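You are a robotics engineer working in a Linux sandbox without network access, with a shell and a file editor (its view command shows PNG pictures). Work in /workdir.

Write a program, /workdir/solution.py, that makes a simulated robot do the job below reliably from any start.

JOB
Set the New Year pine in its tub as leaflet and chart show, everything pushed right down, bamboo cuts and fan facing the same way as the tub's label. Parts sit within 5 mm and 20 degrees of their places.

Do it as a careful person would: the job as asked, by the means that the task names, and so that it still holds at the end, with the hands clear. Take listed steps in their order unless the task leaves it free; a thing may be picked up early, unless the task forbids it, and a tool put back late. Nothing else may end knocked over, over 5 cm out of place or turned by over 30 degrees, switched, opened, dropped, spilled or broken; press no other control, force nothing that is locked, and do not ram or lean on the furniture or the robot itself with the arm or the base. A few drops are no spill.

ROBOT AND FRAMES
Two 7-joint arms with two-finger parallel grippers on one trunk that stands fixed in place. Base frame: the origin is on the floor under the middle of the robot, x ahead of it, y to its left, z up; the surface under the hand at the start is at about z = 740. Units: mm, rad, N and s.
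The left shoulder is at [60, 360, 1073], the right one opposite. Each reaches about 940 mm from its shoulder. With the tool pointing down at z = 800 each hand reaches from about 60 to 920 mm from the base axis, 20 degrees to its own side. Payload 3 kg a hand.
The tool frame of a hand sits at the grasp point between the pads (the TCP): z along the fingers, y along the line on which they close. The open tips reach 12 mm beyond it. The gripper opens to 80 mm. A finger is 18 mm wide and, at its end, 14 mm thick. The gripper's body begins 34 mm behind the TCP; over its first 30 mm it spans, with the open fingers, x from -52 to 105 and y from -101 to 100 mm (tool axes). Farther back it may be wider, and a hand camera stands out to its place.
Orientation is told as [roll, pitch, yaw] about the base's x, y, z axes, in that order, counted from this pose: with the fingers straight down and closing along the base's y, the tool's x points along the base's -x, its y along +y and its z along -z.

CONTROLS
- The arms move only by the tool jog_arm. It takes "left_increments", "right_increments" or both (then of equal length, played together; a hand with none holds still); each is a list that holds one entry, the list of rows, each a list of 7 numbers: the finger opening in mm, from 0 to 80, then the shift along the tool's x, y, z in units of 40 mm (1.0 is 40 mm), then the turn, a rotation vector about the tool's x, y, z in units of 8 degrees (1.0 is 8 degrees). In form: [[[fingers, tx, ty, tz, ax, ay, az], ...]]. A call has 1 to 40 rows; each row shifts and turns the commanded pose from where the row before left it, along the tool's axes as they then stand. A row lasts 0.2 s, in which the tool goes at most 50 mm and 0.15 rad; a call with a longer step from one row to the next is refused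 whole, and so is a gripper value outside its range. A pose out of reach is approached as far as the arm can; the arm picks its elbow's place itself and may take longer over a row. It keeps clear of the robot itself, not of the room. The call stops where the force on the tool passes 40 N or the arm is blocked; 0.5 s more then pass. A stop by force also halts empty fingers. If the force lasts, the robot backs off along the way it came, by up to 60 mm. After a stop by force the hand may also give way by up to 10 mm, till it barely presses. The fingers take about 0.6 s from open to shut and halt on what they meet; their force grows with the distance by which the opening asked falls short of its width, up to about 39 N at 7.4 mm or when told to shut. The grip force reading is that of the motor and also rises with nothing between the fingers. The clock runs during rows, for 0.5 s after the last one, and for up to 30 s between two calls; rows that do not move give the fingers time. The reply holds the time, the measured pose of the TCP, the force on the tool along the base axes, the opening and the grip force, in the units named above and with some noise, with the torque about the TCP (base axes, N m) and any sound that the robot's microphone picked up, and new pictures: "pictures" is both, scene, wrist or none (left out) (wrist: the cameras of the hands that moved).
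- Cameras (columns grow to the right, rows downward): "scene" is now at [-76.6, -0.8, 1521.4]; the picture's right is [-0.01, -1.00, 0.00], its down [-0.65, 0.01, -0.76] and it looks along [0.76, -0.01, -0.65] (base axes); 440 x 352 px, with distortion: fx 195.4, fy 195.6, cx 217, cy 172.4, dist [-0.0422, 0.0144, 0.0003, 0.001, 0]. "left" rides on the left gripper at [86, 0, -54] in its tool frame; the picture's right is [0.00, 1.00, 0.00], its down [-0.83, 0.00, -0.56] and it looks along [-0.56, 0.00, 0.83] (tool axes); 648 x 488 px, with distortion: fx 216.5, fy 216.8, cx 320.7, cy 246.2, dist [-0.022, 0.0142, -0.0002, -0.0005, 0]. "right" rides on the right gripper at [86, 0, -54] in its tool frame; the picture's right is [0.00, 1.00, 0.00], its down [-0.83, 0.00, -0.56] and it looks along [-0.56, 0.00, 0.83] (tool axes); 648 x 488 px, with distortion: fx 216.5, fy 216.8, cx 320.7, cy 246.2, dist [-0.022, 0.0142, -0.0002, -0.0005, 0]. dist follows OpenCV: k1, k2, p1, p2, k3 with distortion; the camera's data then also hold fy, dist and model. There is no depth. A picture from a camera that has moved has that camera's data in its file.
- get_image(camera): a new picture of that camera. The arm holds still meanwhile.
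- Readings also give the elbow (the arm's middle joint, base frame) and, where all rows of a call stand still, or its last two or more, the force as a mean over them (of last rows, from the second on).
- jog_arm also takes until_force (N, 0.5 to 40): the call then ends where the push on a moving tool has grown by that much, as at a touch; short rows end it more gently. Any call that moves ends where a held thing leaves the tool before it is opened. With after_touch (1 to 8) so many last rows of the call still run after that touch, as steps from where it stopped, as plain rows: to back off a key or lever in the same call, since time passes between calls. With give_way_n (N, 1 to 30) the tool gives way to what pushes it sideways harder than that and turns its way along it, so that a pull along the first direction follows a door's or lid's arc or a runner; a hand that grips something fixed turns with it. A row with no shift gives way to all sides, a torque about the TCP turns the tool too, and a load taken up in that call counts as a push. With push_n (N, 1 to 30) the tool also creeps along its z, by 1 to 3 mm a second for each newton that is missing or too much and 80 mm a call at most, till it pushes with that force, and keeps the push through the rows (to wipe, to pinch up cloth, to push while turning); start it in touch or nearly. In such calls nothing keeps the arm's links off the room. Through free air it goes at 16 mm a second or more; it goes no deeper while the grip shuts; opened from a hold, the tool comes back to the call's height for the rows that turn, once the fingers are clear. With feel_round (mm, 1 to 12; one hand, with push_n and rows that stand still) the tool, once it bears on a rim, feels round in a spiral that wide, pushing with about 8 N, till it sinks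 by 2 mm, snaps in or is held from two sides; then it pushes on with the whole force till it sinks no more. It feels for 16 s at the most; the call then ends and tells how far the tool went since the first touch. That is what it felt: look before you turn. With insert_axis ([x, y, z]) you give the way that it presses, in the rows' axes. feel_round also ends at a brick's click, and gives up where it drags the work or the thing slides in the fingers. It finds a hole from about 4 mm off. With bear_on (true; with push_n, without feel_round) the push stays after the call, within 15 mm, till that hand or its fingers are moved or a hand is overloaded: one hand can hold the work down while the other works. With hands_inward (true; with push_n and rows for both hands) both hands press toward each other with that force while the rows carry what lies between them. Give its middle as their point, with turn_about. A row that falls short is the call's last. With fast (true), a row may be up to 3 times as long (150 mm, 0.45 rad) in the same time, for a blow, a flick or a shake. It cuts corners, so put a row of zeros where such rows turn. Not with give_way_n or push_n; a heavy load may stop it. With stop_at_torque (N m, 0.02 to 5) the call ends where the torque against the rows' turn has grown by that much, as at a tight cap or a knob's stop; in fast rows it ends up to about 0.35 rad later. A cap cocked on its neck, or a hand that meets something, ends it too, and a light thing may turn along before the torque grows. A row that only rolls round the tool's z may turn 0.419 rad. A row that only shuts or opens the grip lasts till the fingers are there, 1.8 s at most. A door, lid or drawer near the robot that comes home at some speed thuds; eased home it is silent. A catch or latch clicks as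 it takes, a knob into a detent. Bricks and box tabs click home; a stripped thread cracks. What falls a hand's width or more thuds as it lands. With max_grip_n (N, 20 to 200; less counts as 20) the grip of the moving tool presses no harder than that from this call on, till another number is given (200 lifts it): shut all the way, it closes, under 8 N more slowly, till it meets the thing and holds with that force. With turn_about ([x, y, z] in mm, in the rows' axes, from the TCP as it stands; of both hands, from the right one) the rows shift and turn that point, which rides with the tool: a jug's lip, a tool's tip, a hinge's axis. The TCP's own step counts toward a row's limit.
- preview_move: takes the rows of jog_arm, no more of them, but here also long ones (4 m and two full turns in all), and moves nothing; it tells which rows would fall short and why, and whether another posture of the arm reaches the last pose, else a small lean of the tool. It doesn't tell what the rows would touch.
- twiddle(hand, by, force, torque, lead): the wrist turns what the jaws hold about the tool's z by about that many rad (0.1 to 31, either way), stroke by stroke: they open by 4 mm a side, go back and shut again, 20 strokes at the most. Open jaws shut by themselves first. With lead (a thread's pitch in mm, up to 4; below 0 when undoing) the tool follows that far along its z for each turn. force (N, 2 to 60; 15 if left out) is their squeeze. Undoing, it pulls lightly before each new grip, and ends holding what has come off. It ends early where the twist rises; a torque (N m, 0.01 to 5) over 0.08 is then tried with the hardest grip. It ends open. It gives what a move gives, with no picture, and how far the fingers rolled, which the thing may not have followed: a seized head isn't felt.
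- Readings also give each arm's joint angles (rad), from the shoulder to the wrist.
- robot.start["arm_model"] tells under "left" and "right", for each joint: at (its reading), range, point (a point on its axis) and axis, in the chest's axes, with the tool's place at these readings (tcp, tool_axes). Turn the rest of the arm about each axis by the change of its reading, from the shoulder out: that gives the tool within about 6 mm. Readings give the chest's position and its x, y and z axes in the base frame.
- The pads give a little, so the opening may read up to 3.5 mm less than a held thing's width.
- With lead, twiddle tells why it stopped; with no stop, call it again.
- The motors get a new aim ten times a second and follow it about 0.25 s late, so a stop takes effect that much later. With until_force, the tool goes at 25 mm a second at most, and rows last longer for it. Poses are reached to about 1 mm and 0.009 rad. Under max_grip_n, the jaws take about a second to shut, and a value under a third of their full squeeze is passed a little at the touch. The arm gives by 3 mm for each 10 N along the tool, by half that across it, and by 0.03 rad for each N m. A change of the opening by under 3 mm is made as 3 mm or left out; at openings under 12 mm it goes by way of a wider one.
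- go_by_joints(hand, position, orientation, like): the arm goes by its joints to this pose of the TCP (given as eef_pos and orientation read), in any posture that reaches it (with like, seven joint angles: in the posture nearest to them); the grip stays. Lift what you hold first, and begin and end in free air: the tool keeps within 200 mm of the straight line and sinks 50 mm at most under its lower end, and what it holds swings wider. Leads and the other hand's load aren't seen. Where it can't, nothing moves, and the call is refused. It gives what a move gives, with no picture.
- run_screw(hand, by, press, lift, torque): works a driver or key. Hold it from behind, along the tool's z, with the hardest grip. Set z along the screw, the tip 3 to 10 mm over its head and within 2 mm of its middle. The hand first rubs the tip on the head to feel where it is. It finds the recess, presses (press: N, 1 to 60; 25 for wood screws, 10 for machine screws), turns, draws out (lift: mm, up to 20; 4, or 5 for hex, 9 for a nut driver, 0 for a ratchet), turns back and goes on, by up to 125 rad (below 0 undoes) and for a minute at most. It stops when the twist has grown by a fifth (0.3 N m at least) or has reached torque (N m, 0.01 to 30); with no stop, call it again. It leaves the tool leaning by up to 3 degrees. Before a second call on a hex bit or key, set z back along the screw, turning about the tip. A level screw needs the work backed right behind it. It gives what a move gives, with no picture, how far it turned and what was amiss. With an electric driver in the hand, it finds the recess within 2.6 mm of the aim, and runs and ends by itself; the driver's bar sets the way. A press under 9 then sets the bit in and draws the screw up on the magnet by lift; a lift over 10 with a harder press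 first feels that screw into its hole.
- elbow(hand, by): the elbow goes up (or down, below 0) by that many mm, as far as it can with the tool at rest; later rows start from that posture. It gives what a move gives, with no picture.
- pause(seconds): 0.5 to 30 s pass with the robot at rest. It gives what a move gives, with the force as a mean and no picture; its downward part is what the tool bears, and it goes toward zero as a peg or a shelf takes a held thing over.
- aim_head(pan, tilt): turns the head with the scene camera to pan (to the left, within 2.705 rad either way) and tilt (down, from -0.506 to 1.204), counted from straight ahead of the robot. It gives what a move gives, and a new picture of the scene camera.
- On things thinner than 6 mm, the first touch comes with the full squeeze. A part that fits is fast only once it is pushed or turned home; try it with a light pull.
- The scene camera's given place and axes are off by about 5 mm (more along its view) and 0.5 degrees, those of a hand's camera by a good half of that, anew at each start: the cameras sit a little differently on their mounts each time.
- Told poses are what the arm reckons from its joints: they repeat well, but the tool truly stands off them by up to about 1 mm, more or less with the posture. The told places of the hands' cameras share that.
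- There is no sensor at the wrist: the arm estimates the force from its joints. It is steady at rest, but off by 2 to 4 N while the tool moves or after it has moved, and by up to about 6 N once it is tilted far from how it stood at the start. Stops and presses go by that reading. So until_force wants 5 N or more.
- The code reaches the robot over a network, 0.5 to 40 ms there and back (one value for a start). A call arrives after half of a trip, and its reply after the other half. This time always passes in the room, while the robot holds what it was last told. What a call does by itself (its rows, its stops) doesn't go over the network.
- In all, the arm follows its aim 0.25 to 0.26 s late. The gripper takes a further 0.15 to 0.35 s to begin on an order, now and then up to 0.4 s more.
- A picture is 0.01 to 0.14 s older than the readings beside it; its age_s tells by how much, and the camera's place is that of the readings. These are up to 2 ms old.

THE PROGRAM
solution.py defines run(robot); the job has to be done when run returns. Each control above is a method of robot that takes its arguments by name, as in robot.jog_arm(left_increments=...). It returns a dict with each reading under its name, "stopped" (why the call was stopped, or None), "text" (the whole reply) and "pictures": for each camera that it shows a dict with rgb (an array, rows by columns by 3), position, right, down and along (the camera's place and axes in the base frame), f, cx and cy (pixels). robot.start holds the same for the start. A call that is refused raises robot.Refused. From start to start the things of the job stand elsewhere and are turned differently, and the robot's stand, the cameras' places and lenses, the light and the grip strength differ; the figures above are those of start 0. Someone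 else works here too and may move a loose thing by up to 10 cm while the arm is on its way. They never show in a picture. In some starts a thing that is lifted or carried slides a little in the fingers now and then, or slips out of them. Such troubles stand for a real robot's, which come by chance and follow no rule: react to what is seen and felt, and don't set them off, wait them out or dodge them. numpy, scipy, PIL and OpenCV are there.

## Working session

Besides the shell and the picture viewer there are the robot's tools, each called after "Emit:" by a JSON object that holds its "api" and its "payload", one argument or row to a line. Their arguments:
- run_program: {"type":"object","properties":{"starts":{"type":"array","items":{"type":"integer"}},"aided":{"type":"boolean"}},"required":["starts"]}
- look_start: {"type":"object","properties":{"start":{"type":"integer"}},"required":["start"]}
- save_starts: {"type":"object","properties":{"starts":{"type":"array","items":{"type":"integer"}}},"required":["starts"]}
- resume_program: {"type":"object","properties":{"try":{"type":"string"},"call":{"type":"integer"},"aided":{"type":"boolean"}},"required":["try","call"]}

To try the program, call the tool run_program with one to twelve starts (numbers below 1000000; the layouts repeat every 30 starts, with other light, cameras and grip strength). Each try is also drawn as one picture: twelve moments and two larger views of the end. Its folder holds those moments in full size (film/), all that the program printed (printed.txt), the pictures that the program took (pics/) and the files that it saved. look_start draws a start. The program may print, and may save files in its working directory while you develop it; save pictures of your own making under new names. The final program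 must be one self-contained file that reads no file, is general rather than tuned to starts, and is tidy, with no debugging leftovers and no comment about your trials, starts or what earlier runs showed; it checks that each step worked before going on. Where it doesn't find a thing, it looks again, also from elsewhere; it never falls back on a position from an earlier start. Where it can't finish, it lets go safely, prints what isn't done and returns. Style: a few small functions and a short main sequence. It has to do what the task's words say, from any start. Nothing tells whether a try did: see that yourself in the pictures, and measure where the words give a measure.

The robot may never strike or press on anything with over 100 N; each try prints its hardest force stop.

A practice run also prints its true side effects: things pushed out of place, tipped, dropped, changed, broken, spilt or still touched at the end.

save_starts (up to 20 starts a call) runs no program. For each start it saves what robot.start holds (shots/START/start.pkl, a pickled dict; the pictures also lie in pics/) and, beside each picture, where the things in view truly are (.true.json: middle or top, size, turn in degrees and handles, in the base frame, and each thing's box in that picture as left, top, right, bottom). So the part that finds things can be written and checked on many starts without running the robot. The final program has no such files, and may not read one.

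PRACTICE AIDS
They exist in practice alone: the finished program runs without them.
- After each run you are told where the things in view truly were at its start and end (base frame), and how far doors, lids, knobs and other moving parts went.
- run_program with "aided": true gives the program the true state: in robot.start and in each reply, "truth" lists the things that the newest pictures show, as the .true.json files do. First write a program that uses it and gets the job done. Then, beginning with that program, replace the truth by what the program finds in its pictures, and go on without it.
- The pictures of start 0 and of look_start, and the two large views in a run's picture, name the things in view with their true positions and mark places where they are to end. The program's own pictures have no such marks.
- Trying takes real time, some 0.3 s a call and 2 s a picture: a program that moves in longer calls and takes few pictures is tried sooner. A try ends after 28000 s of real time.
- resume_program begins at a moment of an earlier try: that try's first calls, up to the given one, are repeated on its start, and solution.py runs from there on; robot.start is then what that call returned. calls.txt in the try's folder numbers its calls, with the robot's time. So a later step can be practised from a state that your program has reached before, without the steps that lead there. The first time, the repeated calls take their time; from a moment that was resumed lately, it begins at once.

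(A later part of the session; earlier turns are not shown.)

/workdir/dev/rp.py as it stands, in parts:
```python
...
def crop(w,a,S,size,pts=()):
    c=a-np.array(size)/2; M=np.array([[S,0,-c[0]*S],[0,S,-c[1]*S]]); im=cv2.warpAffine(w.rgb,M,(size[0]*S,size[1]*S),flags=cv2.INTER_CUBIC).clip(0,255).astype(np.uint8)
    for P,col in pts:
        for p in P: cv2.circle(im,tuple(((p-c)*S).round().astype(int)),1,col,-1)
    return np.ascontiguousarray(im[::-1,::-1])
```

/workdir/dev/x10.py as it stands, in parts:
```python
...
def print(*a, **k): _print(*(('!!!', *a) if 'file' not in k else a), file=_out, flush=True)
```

View /workdir/dev/ends045.png

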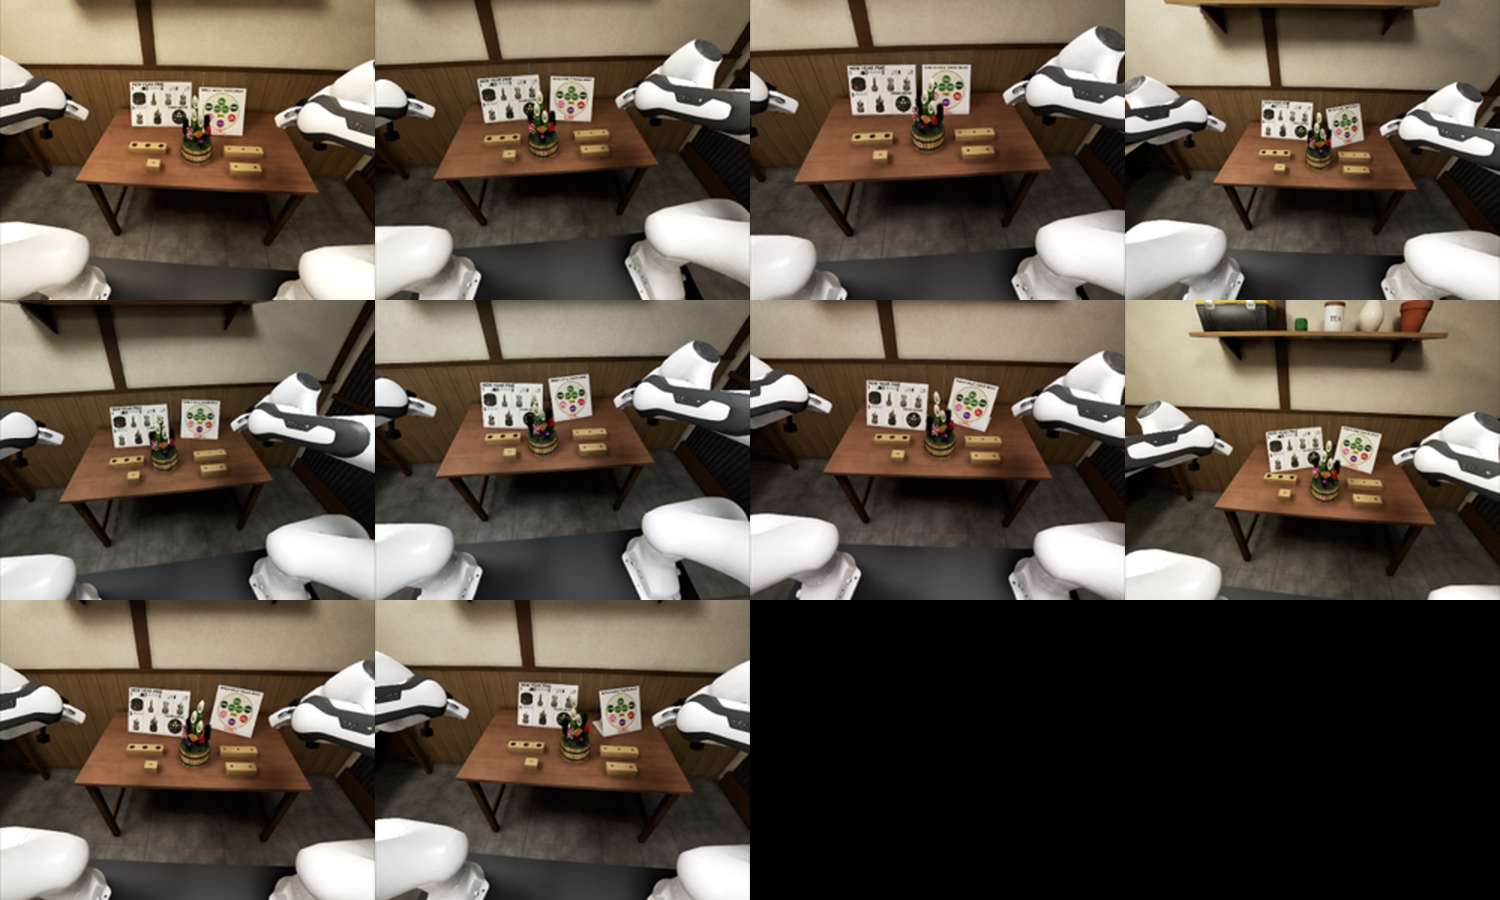

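Emit:
{"api": "run_program", "payload": {
  "starts": [310,311,312,313,314,315,316,317,318,319]
}}

```text
start 310: the program ran to its end; ended at 742 s after 487 calls; force stops 0; side effects: none; picture: runs/046_start310/film.png
truly, at the start (base frame, mm): straw tub middle [770.0, -3.0, 790.0], turned -120.0 degrees; tall bamboo middle [770.0, 360.0, 898.0], turned -90.0 degrees; medium bamboo middle [770.0, 200.0, 873.0], turned -90.0 degrees; short bamboo middle [770.0, 280.0, 850.0], turned -90.0 degrees; pine sprig middle [772.0, -199.0, 851.0], turned -90.0 degrees; pine sprig middle [770.0, -358.0, 851.0], turned -90.0 degrees; gold fan middle [629.0, 220.0, 815.0], turned -90.0 degrees; plum blossom sprig middle [770.0, -280.0, 839.0], turned -90.0 degrees; red berry sprig middle [630.0, -220.0, 829.0], turned -90.0 degrees; purple rosette middle [630.0, -320.0, 796.0], turned -90.0 degrees
truly, at the end (base frame, mm): straw tub middle [770.0, -3.0, 790.0], turned -120.0 degrees; tall bamboo middle [811.0, -26.0, 940.0], turned -121.0 degrees; medium bamboo middle [789.0, 7.0, 915.0], turned -119.0 degrees; short bamboo middle [772.0, -25.0, 892.0], turned -121.0 degrees; pine sprig middle [758.0, -65.0, 892.0], turned -110.0 degrees; pine sprig middle [815.0, 39.0, 893.0], turned -120.0 degrees; gold fan middle [757.0, 4.0, 857.0], turned -119.0 degrees; plum blossom sprig middle [771.0, 56.0, 881.0], turned -116.0 degrees; red berry sprig middle [720.0, -35.0, 871.0], turned -111.0 degrees; purple rosette middle [721.0, 25.0, 838.0], turned -127.0 degrees
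The New Year pine is set up.

start 311: the program ran to its end; ended at 731 s after 487 calls; force stops 0; side effects: none; picture: runs/046_start311/film.png
truly, at the start (base frame, mm): straw tub middle [735.0, -50.0, 790.0], turned -75.0 degrees; tall bamboo middle [770.0, 360.0, 898.0], turned -90.0 degrees; medium bamboo middle [770.0, 200.0, 873.0], turned -90.0 degrees; short bamboo middle [770.0, 280.0, 850.0], turned -90.0 degrees; pine sprig middle [772.0, -199.0, 851.0], turned -90.0 degrees; pine sprig middle [770.0, -358.0, 851.0], turned -90.0 degrees; gold fan middle [629.0, 220.0, 815.0], turned -90.0 degrees; plum blossom sprig middle [770.0, -280.0, 839.0], turned -90.0 degrees; red berry sprig middle [630.0, -220.0, 829.0], turned -90.0 degrees; purple rosette middle [630.0, -320.0, 796.0], turned -90.0 degrees
truly, at the end (base frame, mm): straw tub middle [735.0, -50.0, 790.0], turned -75.0 degrees; tall bamboo middle [779.0, -37.0, 940.0], turned -75.0 degrees; medium bamboo middle [741.0, -29.0, 915.0], turned -77.0 degrees; short bamboo middle [751.0, -65.0, 892.0], turned -75.0 degrees; pine sprig middle [771.0, -99.0, 893.0], turned -64.0 degrees; pine sprig middle [739.0, 12.0, 892.0], turned -82.0 degrees; gold fan middle [720.0, -53.0, 857.0], turned -75.0 degrees; plum blossom sprig middle [694.0, -8.0, 881.0], turned -68.0 degrees; red berry sprig middle [721.0, -109.0, 871.0], turned -66.0 degrees; purple rosette middle [680.0, -66.0, 838.0], turned -84.0 degrees
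The New Year pine is set up.

start 312: the program ran to its end; ended at 720 s after 487 calls; force stops 0; side effects: none; picture: runs/046_start312/film.png
truly, at the start (base frame, mm): straw tub middle [760.0, -3.0, 790.0], turned -96.0 degrees; tall bamboo middle [770.0, 360.0, 898.0], turned -90.0 degrees; medium bamboo middle [770.0, 200.0, 873.0], turned -90.0 degrees; short bamboo middle [770.0, 280.0, 850.0], turned -90.0 degrees; pine sprig middle [772.0, -199.0, 851.0], turned -90.0 degrees; pine sprig middle [770.0, -358.0, 851.0], turned -90.0 degrees; gold fan middle [629.0, 220.0, 815.0], turned -90.0 degrees; plum blossom sprig middle [770.0, -280.0, 839.0], turned -90.0 degrees; red berry sprig middle [630.0, -220.0, 829.0], turned -90.0 degrees; purple rosette middle [630.0, -320.0, 796.0], turned -90.0 degrees
truly, at the end (base frame, mm): straw tub middle [760.0, -3.0, 790.0], turned -96.0 degrees; tall bamboo middle [806.0, -7.0, 940.0], turned -97.0 degrees; medium bamboo middle [774.0, 15.0, 915.0], turned -99.0 degrees; short bamboo middle [770.0, -22.0, 892.0], turned -96.0 degrees; pine sprig middle [772.0, -66.0, 893.0], turned -86.0 degrees; pine sprig middle [784.0, 53.0, 893.0], turned -103.0 degrees; gold fan middle [744.0, 0.0, 857.0], turned -97.0 degrees; plum blossom sprig middle [739.0, 52.0, 882.0], turned -90.0 degrees; red berry sprig middle [729.0, -50.0, 872.0], turned -88.0 degrees; purple rosette middle [704.0, 4.0, 838.0], turned -106.0 degrees
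The New Year pine is set up.

start 313: the program ran to its end; ended at 785 s after 531 calls; force stops 0; side effects: none; picture: runs/046_start313/film.png
truly, at the start (base frame, mm): straw tub middle [717.0, -18.0, 790.0], turned -101.0 degrees; tall bamboo middle [770.0, 360.0, 898.0], turned -90.0 degrees; medium bamboo middle [770.0, 200.0, 873.0], turned -90.0 degrees; short bamboo middle [770.0, 280.0, 850.0], turned -90.0 degrees; pine sprig middle [772.0, -199.0, 851.0], turned -90.0 degrees; pine sprig middle [770.0, -358.0, 851.0], turned -90.0 degrees; gold fan middle [629.0, 220.0, 815.0], turned -90.0 degrees; plum blossom sprig middle [770.0, -280.0, 839.0], turned -90.0 degrees; red berry sprig middle [630.0, -220.0, 829.0], turned -90.0 degrees; purple rosette middle [630.0, -320.0, 796.0], turned -90.0 degrees
truly, at the end (base frame, mm): straw tub middle [717.0, -18.0, 790.0], turned -101.0 degrees; tall bamboo middle [763.0, -26.0, 940.0], turned -99.0 degrees; medium bamboo middle [733.0, -1.0, 915.0], turned -97.0 degrees; short bamboo middle [725.0, -39.0, 892.0], turned -104.0 degrees; pine sprig middle [726.0, -79.0, 892.0], turned -91.0 degrees; pine sprig middle [751.0, 36.0, 893.0], turned -98.0 degrees; gold fan middle [703.0, -14.0, 857.0], turned -101.0 degrees; plum blossom sprig middle [699.0, 39.0, 881.0], turned -94.0 degrees; red berry sprig middle [680.0, -65.0, 872.0], turned -93.0 degrees; purple rosette middle [662.0, -8.0, 839.0], turned -108.0 degrees
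The pine sprig needs another try: it slipped out of the fingers.
The New Year pine is set up.

start 314: the program ran to its end; ended at 721 s after 487 calls; force stops 0; side effects: none; picture: runs/046_start314/film.png
truly, at the start (base frame, mm): straw tub middle [703.0, -1.0, 790.0], turned -85.0 degrees; tall bamboo middle [770.0, 360.0, 898.0], turned -90.0 degrees; medium bamboo middle [770.0, 200.0, 873.0], turned -90.0 degrees; short bamboo middle [770.0, 280.0, 850.0], turned -90.0 degrees; pine sprig middle [772.0, -199.0, 851.0], turned -90.0 degrees; pine sprig middle [770.0, -358.0, 851.0], turned -90.0 degrees; gold fan middle [629.0, 220.0, 815.0], turned -90.0 degrees; plum blossom sprig middle [770.0, -280.0, 839.0], turned -90.0 degrees; red berry sprig middle [630.0, -220.0, 829.0], turned -90.0 degrees; purple rosette middle [630.0, -320.0, 796.0], turned -90.0 degrees
truly, at the end (base frame, mm): straw tub middle [703.0, -1.0, 790.0], turned -85.0 degrees; tall bamboo middle [748.0, 3.0, 940.0], turned -85.0 degrees; medium bamboo middle [713.0, 19.0, 915.0], turned -84.0 degrees; short bamboo middle [716.0, -18.0, 892.0], turned -87.0 degrees; pine sprig middle [726.0, -61.0, 893.0], turned -75.0 degrees; pine sprig middle [718.0, 59.0, 892.0], turned -91.0 degrees; gold fan middle [686.0, -2.0, 857.0], turned -85.0 degrees; plum blossom sprig middle [669.0, 48.0, 881.0], turned -78.0 degrees; red berry sprig middle [680.0, -56.0, 871.0], turned -77.0 degrees; purple rosette middle [647.0, -7.0, 838.0], turned -95.0 degrees
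The New Year pine is set up.

start 315: the program ran to its end; ended at 728 s after 487 calls; force stops 0; side effects: none; picture: runs/046_start315/film.png
truly, at the start (base frame, mm): straw tub middle [695.0, -20.0, 790.0], turned -76.0 degrees; tall bamboo middle [770.0, 360.0, 898.0], turned -90.0 degrees; medium bamboo middle [770.0, 200.0, 873.0], turned -90.0 degrees; short bamboo middle [770.0, 280.0, 850.0], turned -90.0 degrees; pine sprig middle [772.0, -199.0, 851.0], turned -90.0 degrees; pine sprig middle [770.0, -358.0, 851.0], turned -90.0 degrees; gold fan middle [629.0, 220.0, 815.0], turned -90.0 degrees; plum blossom sprig middle [770.0, -280.0, 839.0], turned -90.0 degrees; red berry sprig middle [630.0, -220.0, 829.0], turned -90.0 degrees; purple rosette middle [630.0, -320.0, 796.0], turned -90.0 degrees; new year pine leaflet middle [1001.0, 193.0, 873.0], turned -85.0 degrees
truly, at the end (base frame, mm): straw tub middle [695.0, -20.0, 790.0], turned -76.0 degrees; tall bamboo middle [739.0, -8.0, 940.0], turned -77.0 degrees; medium bamboo middle [702.0, 2.0, 915.0], turned -76.0 degrees; short bamboo middle [712.0, -34.0, 892.0], turned -76.0 degrees; pine sprig middle [728.0, -75.0, 893.0], turned -65.0 degrees; pine sprig middle [702.0, 41.0, 893.0], turned -82.0 degrees; gold fan middle [679.0, -25.0, 857.0], turned -76.0 degrees; plum blossom sprig middle [655.0, 23.0, 881.0], turned -69.0 degrees; red berry sprig middle [681.0, -77.0, 871.0], turned -68.0 degrees; purple rosette middle [641.0, -34.0, 838.0], turned -85.0 degrees
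The New Year pine is set up.

start 316: the program ran to its end; ended at 726 s after 489 calls; force stops 0; side effects: none; picture: runs/046_start316/film.png
truly, at the start (base frame, mm): straw tub middle [705.0, 13.0, 790.0], turned -77.0 degrees; tall bamboo middle [770.0, 360.0, 898.0], turned -90.0 degrees; medium bamboo middle [770.0, 200.0, 873.0], turned -90.0 degrees; short bamboo middle [770.0, 280.0, 850.0], turned -90.0 degrees; pine sprig middle [772.0, -198.0, 851.0], turned -90.0 degrees; pine sprig middle [770.0, -358.0, 851.0], turned -90.0 degrees; gold fan middle [629.0, 220.0, 815.0], turned -90.0 degrees; plum blossom sprig middle [770.0, -280.0, 839.0], turned -90.0 degrees; red berry sprig middle [630.0, -220.0, 829.0], turned -90.0 degrees; purple rosette middle [630.0, -320.0, 796.0], turned -90.0 degrees
truly, at the end (base frame, mm): straw tub middle [705.0, 13.0, 790.0], turned -77.0 degrees; tall bamboo middle [750.0, 24.0, 940.0], turned -80.0 degrees; medium bamboo middle [713.0, 34.0, 915.0], turned -77.0 degrees; short bamboo middle [721.0, -2.0, 892.0], turned -75.0 degrees; pine sprig middle [736.0, -43.0, 893.0], turned -67.0 degrees; pine sprig middle [712.0, 76.0, 892.0], turned -84.0 degrees; gold fan middle [689.0, 10.0, 857.0], turned -77.0 degrees; plum blossom sprig middle [666.0, 58.0, 881.0], turned -70.0 degrees; red berry sprig middle [690.0, -45.0, 871.0], turned -69.0 degrees; purple rosette middle [650.0, 0.0, 838.0], turned -87.0 degrees
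The New Year pine is set up.

start 317: the program ran to its end; ended at 786 s after 521 calls; force stops 0; side effects: none; picture: runs/046_start317/film.png
truly, at the start (base frame, mm): straw tub middle [766.0, -25.0, 790.0], turned -63.0 degrees; tall bamboo middle [770.0, 360.0, 898.0], turned -90.0 degrees; medium bamboo middle [770.0, 200.0, 873.0], turned -90.0 degrees; short bamboo middle [770.0, 280.0, 850.0], turned -90.0 degrees; pine sprig middle [772.0, -198.0, 851.0], turned -90.0 degrees; pine sprig middle [770.0, -358.0, 851.0], turned -90.0 degrees; gold fan middle [629.0, 220.0, 815.0], turned -90.0 degrees; plum blossom sprig middle [770.0, -280.0, 839.0], turned -90.0 degrees; red berry sprig middle [630.0, -220.0, 829.0], turned -90.0 degrees; purple rosette middle [630.0, -320.0, 796.0], turned -90.0 degrees
truly, at the end (base frame, mm): straw tub middle [766.0, -25.0, 790.0], turned -63.0 degrees; tall bamboo middle [807.0, -4.0, 940.0], turned -63.0 degrees; medium bamboo middle [768.0, -2.0, 915.0], turned -61.0 degrees; short bamboo middle [785.0, -35.0, 892.0], turned -62.0 degrees; pine sprig middle [811.0, -67.0, 892.0], turned -53.0 degrees; pine sprig middle [760.0, 36.0, 893.0], turned -67.0 degrees; gold fan middle [753.0, -31.0, 857.0], turned -63.0 degrees; plum blossom sprig middle [717.0, 9.0, 882.0], turned -63.0 degrees; red berry sprig middle [765.0, -83.0, 871.0], turned -54.0 degrees; purple rosette middle [716.0, -50.0, 838.0], turned -70.0 degrees
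The short bamboo needs another try: it slid in the fingers.
The New Year pine is set up.

start 318: the program ran to its end; ended at 765 s after 523 calls; force stops 0; side effects: none; picture: runs/046_start318/film.png
truly, at the start (base frame, mm): straw tub middle [725.0, 38.0, 790.0], turned -94.0 degrees; tall bamboo middle [770.0, 360.0, 898.0], turned -90.0 degrees; medium bamboo middle [770.0, 200.0, 873.0], turned -90.0 degrees; short bamboo middle [770.0, 280.0, 850.0], turned -90.0 degrees; pine sprig middle [772.0, -199.0, 851.0], turned -90.0 degrees; pine sprig middle [770.0, -358.0, 851.0], turned -90.0 degrees; gold fan middle [629.0, 220.0, 815.0], turned -90.0 degrees; plum blossom sprig middle [770.0, -280.0, 839.0], turned -90.0 degrees; red berry sprig middle [630.0, -220.0, 829.0], turned -90.0 degrees; purple rosette middle [630.0, -320.0, 796.0], turned -90.0 degrees
truly, at the end (base frame, mm): straw tub middle [725.0, 38.0, 790.0], turned -94.0 degrees; tall bamboo middle [771.0, 35.0, 940.0], turned -96.0 degrees; medium bamboo middle [738.0, 55.0, 915.0], turned -95.0 degrees; short bamboo middle [736.0, 18.0, 892.0], turned -92.0 degrees; pine sprig middle [742.0, -22.0, 892.0], turned -84.0 degrees; pine sprig middle [746.0, 98.0, 893.0], turned -104.0 degrees; gold fan middle [709.0, 39.0, 857.0], turned -94.0 degrees; plum blossom sprig middle [701.0, 92.0, 881.0], turned -89.0 degrees; red berry sprig middle [695.0, -12.0, 871.0], turned -86.0 degrees; purple rosette middle [669.0, 42.0, 838.0], turned -102.0 degrees
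The pine sprig needs another try: it slipped out of the fingers.
The New Year pine is set up.

start 319: the program ran to its end; ended at 730 s after 487 calls; force stops 0; side effects: none; picture: runs/046_start319/film.png
truly, at the start (base frame, mm): straw tub middle [721.0, 15.0, 790.0], turned -116.0 degrees; tall bamboo middle [770.0, 360.0, 898.0], turned -90.0 degrees; medium bamboo middle [770.0, 200.0, 873.0], turned -90.0 degrees; short bamboo middle [770.0, 280.0, 850.0], turned -90.0 degrees; pine sprig middle [772.0, -198.0, 851.0], turned -90.0 degrees; pine sprig middle [770.0, -358.0, 851.0], turned -90.0 degrees; gold fan middle [629.0, 220.0, 815.0], turned -90.0 degrees; plum blossom sprig middle [770.0, -280.0, 839.0], turned -90.0 degrees; red berry sprig middle [630.0, -220.0, 829.0], turned -90.0 degrees; purple rosette middle [630.0, -320.0, 796.0], turned -90.0 degrees
truly, at the end (base frame, mm): straw tub middle [721.0, 15.0, 790.0], turned -116.0 degrees; tall bamboo middle [762.0, -5.0, 940.0], turned -116.0 degrees; medium bamboo middle [739.0, 26.0, 915.0], turned -114.0 degrees; short bamboo middle [723.0, -7.0, 892.0], turned -119.0 degrees; pine sprig middle [710.0, -49.0, 893.0], turned -106.0 degrees; pine sprig middle [765.0, 59.0, 892.0], turned -122.0 degrees; gold fan middle [706.0, 22.0, 857.0], turned -116.0 degrees; plum blossom sprig middle [718.0, 74.0, 881.0], turned -109.0 degrees; red berry sprig middle [673.0, -20.0, 871.0], turned -108.0 degrees; purple rosette middle [670.0, 40.0, 838.0], turned -126.0 degrees
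The New Year pine is set up.
```

```bash
cd /workdir; python - <<'E'
import numpy as np
D={310:"770 -3 790 -120;811 -26 940 -121;789 7 915 -119;772 -25 892 -121;758 -65 892 -110;815 39 893 -120;757 4 857 -119;771 56 881 -116;720 -35 871 -111;721 25 838 -127",
311:"735 -50 790 -75;779 -37 940 -75;741 -29 915 -77;751 -65 892 -75;771 -99 893 -64;739 12 892 -82;720 -53 857 -75;694 -8 881 -68;721 -109 871 -66;680 -66 838 -84",
312:"760 -3 790 -96;806 -7 940 -97;774 15 915 -99;770 -22 892 -96;772 -66 893 -86;784 53 893 -103;744 0 857 -97;739 52 882 -90;729 -50 872 -88;704 4 838 -106",
313:"717 -18 790 -101;763 -26 940 -99;733 -1 915 -97;725 -39 892 -104;726 -79 892 -91;751 36 893 -98;703 -14 857 -101;699 39 881 -94;680 -65 872 -93;662 -8 839 -108",
314:"703 -1 790 -85;748 3 940 -85;713 19 915 -84;716 -18 892 -87;726 -61 893 -75;718 59 892 -91;686 -2 857 -85;669 48 881 -78;680 -56 871 -77;647 -7 838 -95",
315:"695 -20 790 -76;739 -8 940 -77;702 2 915 -76;712 -34 892 -76;728 -75 893 -65;702 41 893 -82;679 -25 857 -76;655 23 881 -69;681 -77 871 -68;641 -34 838 -85",
316:"705 13 790 -77;750 24 940 -80;713 34 915 -77;721 -2 892 -75;736 -43 893 -67;712 76 892 -84;689 10 857 -77;666 58 881 -70;690 -45 871 -69;650 0 838 -87",
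317:"766 -25 790 -63;807 -4 940 -63;768 -2 915 -61;785 -35 892 -62;811 -67 892 -53;760 36 893 -67;753 -31 857 -63;717 9 882 -63;765 -83 871 -54;716 -50 838 -70",
318:"725 38 790 -94;771 35 940 -96;738 55 915 -95;736 18 892 -92;742 -22 892 -84;746 98 893 -104;709 39 857 -94;701 92 881 -89;695 -12 871 -86;669 42 838 -102",
319:"721 15 790 -116;762 -5 940 -116;739 26 915 -114;723 -7 892 -119;710 -49 893 -106;765 59 892 -122;706 22 857 -116;718 74 881 -109;673 -20 871 -108;670 40 838 -126"}
H=np.array([(46,0,940),(12,18.5,915),(12,-18.5,892.5),(20,-59,892.5),(20,59,892.5),(-16,0,857),(-28,52,881.5),(-28,-52,871.5),(-56,0,838.5)])
for s,t in D.items():
    A=np.array([[float(x) for x in r.split()] for r in t.split(';')]); a=np.radians(A[0,3]+90); R=np.array([[np.cos(a),-np.sin(a)],[np.sin(a),np.cos(a)]])
    P=np.c_[H[:,:2]@R.T+A[0,:2],H[:,2]]; e=np.linalg.norm(A[1:,:3]-P,axis=1); w=A[1:,3]-A[0,3]
    print(s,e.round(1),'max',e.max().round(1),'| yaw bamboo/fan',abs(w[[0,1,2,5]]).max(),'all',abs(w).max())
from PIL import Image
M=Image.new('RGB',(375*4,900))
for k,s in enumerate(D): M.paste(Image.open(f'runs/046_start{s}/film.png').convert('RGB').crop((995,400,1245,600)).resize((375,300),Image.LANCZOS),(375*(k%4),300*(k//4)))
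M.save('dev/ends046.png')
E
cmp solution.py runs/046_start319/solution.py && echo same; cat runs/04[56]_*/printed.txt | sort | uniq -c; grep -n "#" solution.py | cut -c1-170
```

```text
310 [1.2 0.6 1.  1.  2.1 1.3 0.9 1.1 0.7] max 2.1 | yaw bamboo/fan 1.0 all 10.0
311 [1.2 0.8 0.7 3.2 0.5 1.2 1.2 1.7 1.8] max 3.2 | yaw bamboo/fan 2.0 all 11.0
312 [0.8 0.9 0.8 2.9 2.2 1.3 1.5 2.9 1.3] max 2.9 | yaw bamboo/fan 3.0 all 10.0
313 [1.1 1.3 0.8 1.1 3.2 2.  0.9 1.4 0.8] max 3.2 | yaw bamboo/fan 4.0 all 10.0
314 [0.8 0.6 0.8 3.7 0.8 1.1 1.7 1.  1.2] max 3.7 | yaw bamboo/fan 2.0 all 10.0
315 [1.1 1.2 1.5 2.7 2.2 1.2 0.9 0.8 0.8] max 2.7 | yaw bamboo/fan 1.0 all 11.0
316 [0.7 0.5 0.6 3.5 1.4 0.7 0.8 1.3 0.8] max 3.5 | yaw bamboo/fan 3.0 all 10.0
317 [0.1 1.1 1.2 1.6 3.1 1.8 0.8 1.2 0.7] max 3.1 | yaw bamboo/fan 2.0 all 10.0
318 [0.2 0.7 0.9 1.3 4.  0.1 0.6 1.6 0.5] max 4.0 | yaw bamboo/fan 2.0 all 10.0
319 [0.4 1.  0.8 3.8 0.6 0.6 0.8 0.7 0.9] max 3.8 | yaw bamboo/fan 3.0 all 10.0
same
     20 The New Year pine is set up.
      2 The medium bamboo needs another try: it slipped out of the fingers.
      2 The pine sprig needs another try: it slipped out of the fingers.
      1 The plum blossom sprig needs another try: it slid in the fingers.
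      1 The plum blossom sprig needs another try: it slipped out of the fingers.
      1 The purple rosette needs another try: it slipped out of the fingers.
      1 The short bamboo needs another try: it slid in the fingers.
      1 The tall bamboo needs another try: it slid in the fingers.
22:CARRY_HEIGHT = TABLE + 195  # of a part's foot, over the low parts in the front holders
23:CORNER, CORNER_BEARING = (650, 590), 78  # where the left hand lays the top of a fallen part; the right one mirrors it
26:# Postures at the waiting place, as joint angles.
28:SHOULDER_TURNED = [-0.7, -0.8, 0.7, 2.7, 1.2, 0.6, -1.1]  # leaves the shoulder room to head far across the table
29:ELBOW_OUT = [-1.87, 1.42, 2.3, 2.6, -1.2, 1.26, 0.64]  # lets the wrist hold the fingers flat, low and near the body
31:# Discs that cover the hand when its fingers point down: x and y in the tool's frame, height over the TCP, and radius.
35:# The chart: x, y and radius of each hole in the tub's frame. The fan's hole is a slot.
40:# Colours as log(green / red), log(blue / green) and log(green).
45:# width: where it is gripped; shaft, radius: its plain lower end, which is flat if the radius is 0; tip: the length of
46:# that end's taper and its scale in x and y; mix: weights of red, green and blue in which that end looks dark;
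47:# bands: colour, lower and upper height and half width of the stretches by which the part is known.
68:# The hand takes the part `below` its top and `back` from its axis, with the fingers `dip` under the level. To clear
69:# the neighbours it heads `pick` to the left of the part's x and `place` to the left of the tub's x, and it looks at
70:# the hole from `aside` to the left. The part comes out of a holder, or out of the tub's hole `source`.
76:         # Only the left hand can set the left pine; the right hand passes it over by way of a free hole.
97:# ---------------------------------------------------------------- poses
161:# ---------------------------------------------------------------- pictures
212:    count, spread = len(spread), np.r_[spread, [0.7] * len(images)]  # blur lets an outline swell or shrink a little
232:# ---------------------------------------------------------------- the tub
290:# ---------------------------------------------------------------- the parts
316:    if part is PINE:  # of the two, take the one nearer the tub
416:# ---------------------------------------------------------------- the hands
424:        self.station = np.array([545, 150 * self.sign, TABLE + 30])  # where it holds a part's foot for both cameras
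425:        self.held = None  # the pose of the part in the tool's frame
587:                return self.hold(tool @ inv(square) @ pose, width)  # the closing fingers turn it square
640:# ---------------------------------------------------------------- the job
762:            lowest = table + 15 + abs(tilt) / 2  # keeps the finger tips off the table
787:        shown = frame(hand.station, (0, 60 - step.dip, 0)) @ spin(-step.pick)  # the lean spares the wrist
795:        pose, shares = max(fits, key=lambda fit: fit[1] @ (1, 3))  # the side view tells best where the part ends
865:        if attempt and self.check(step):  # it may have dropped into its hole
```

View /workdir/dev/ends046.png

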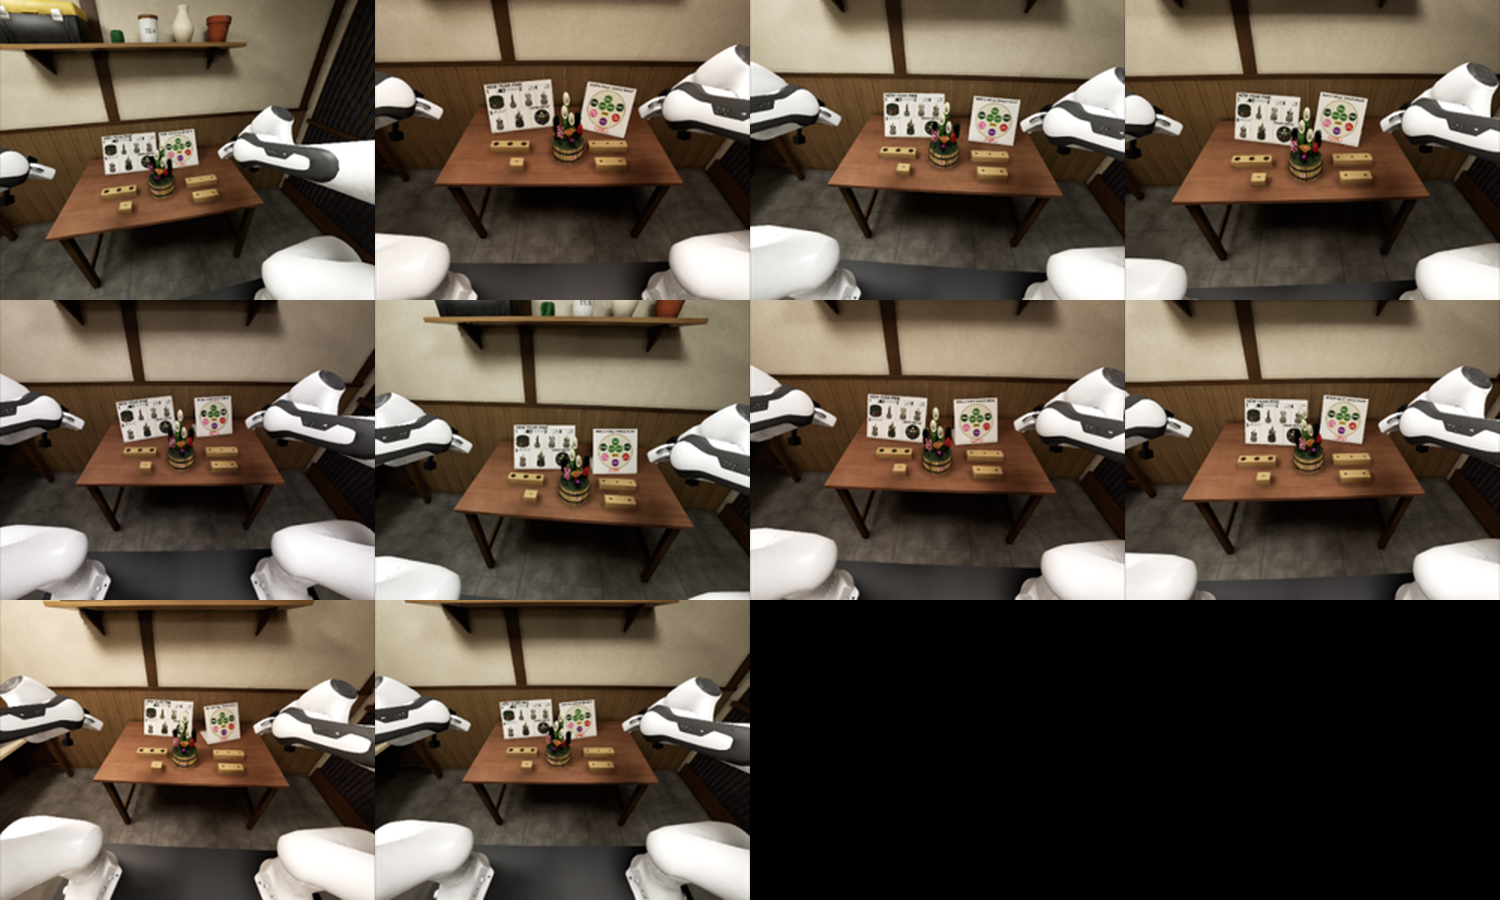

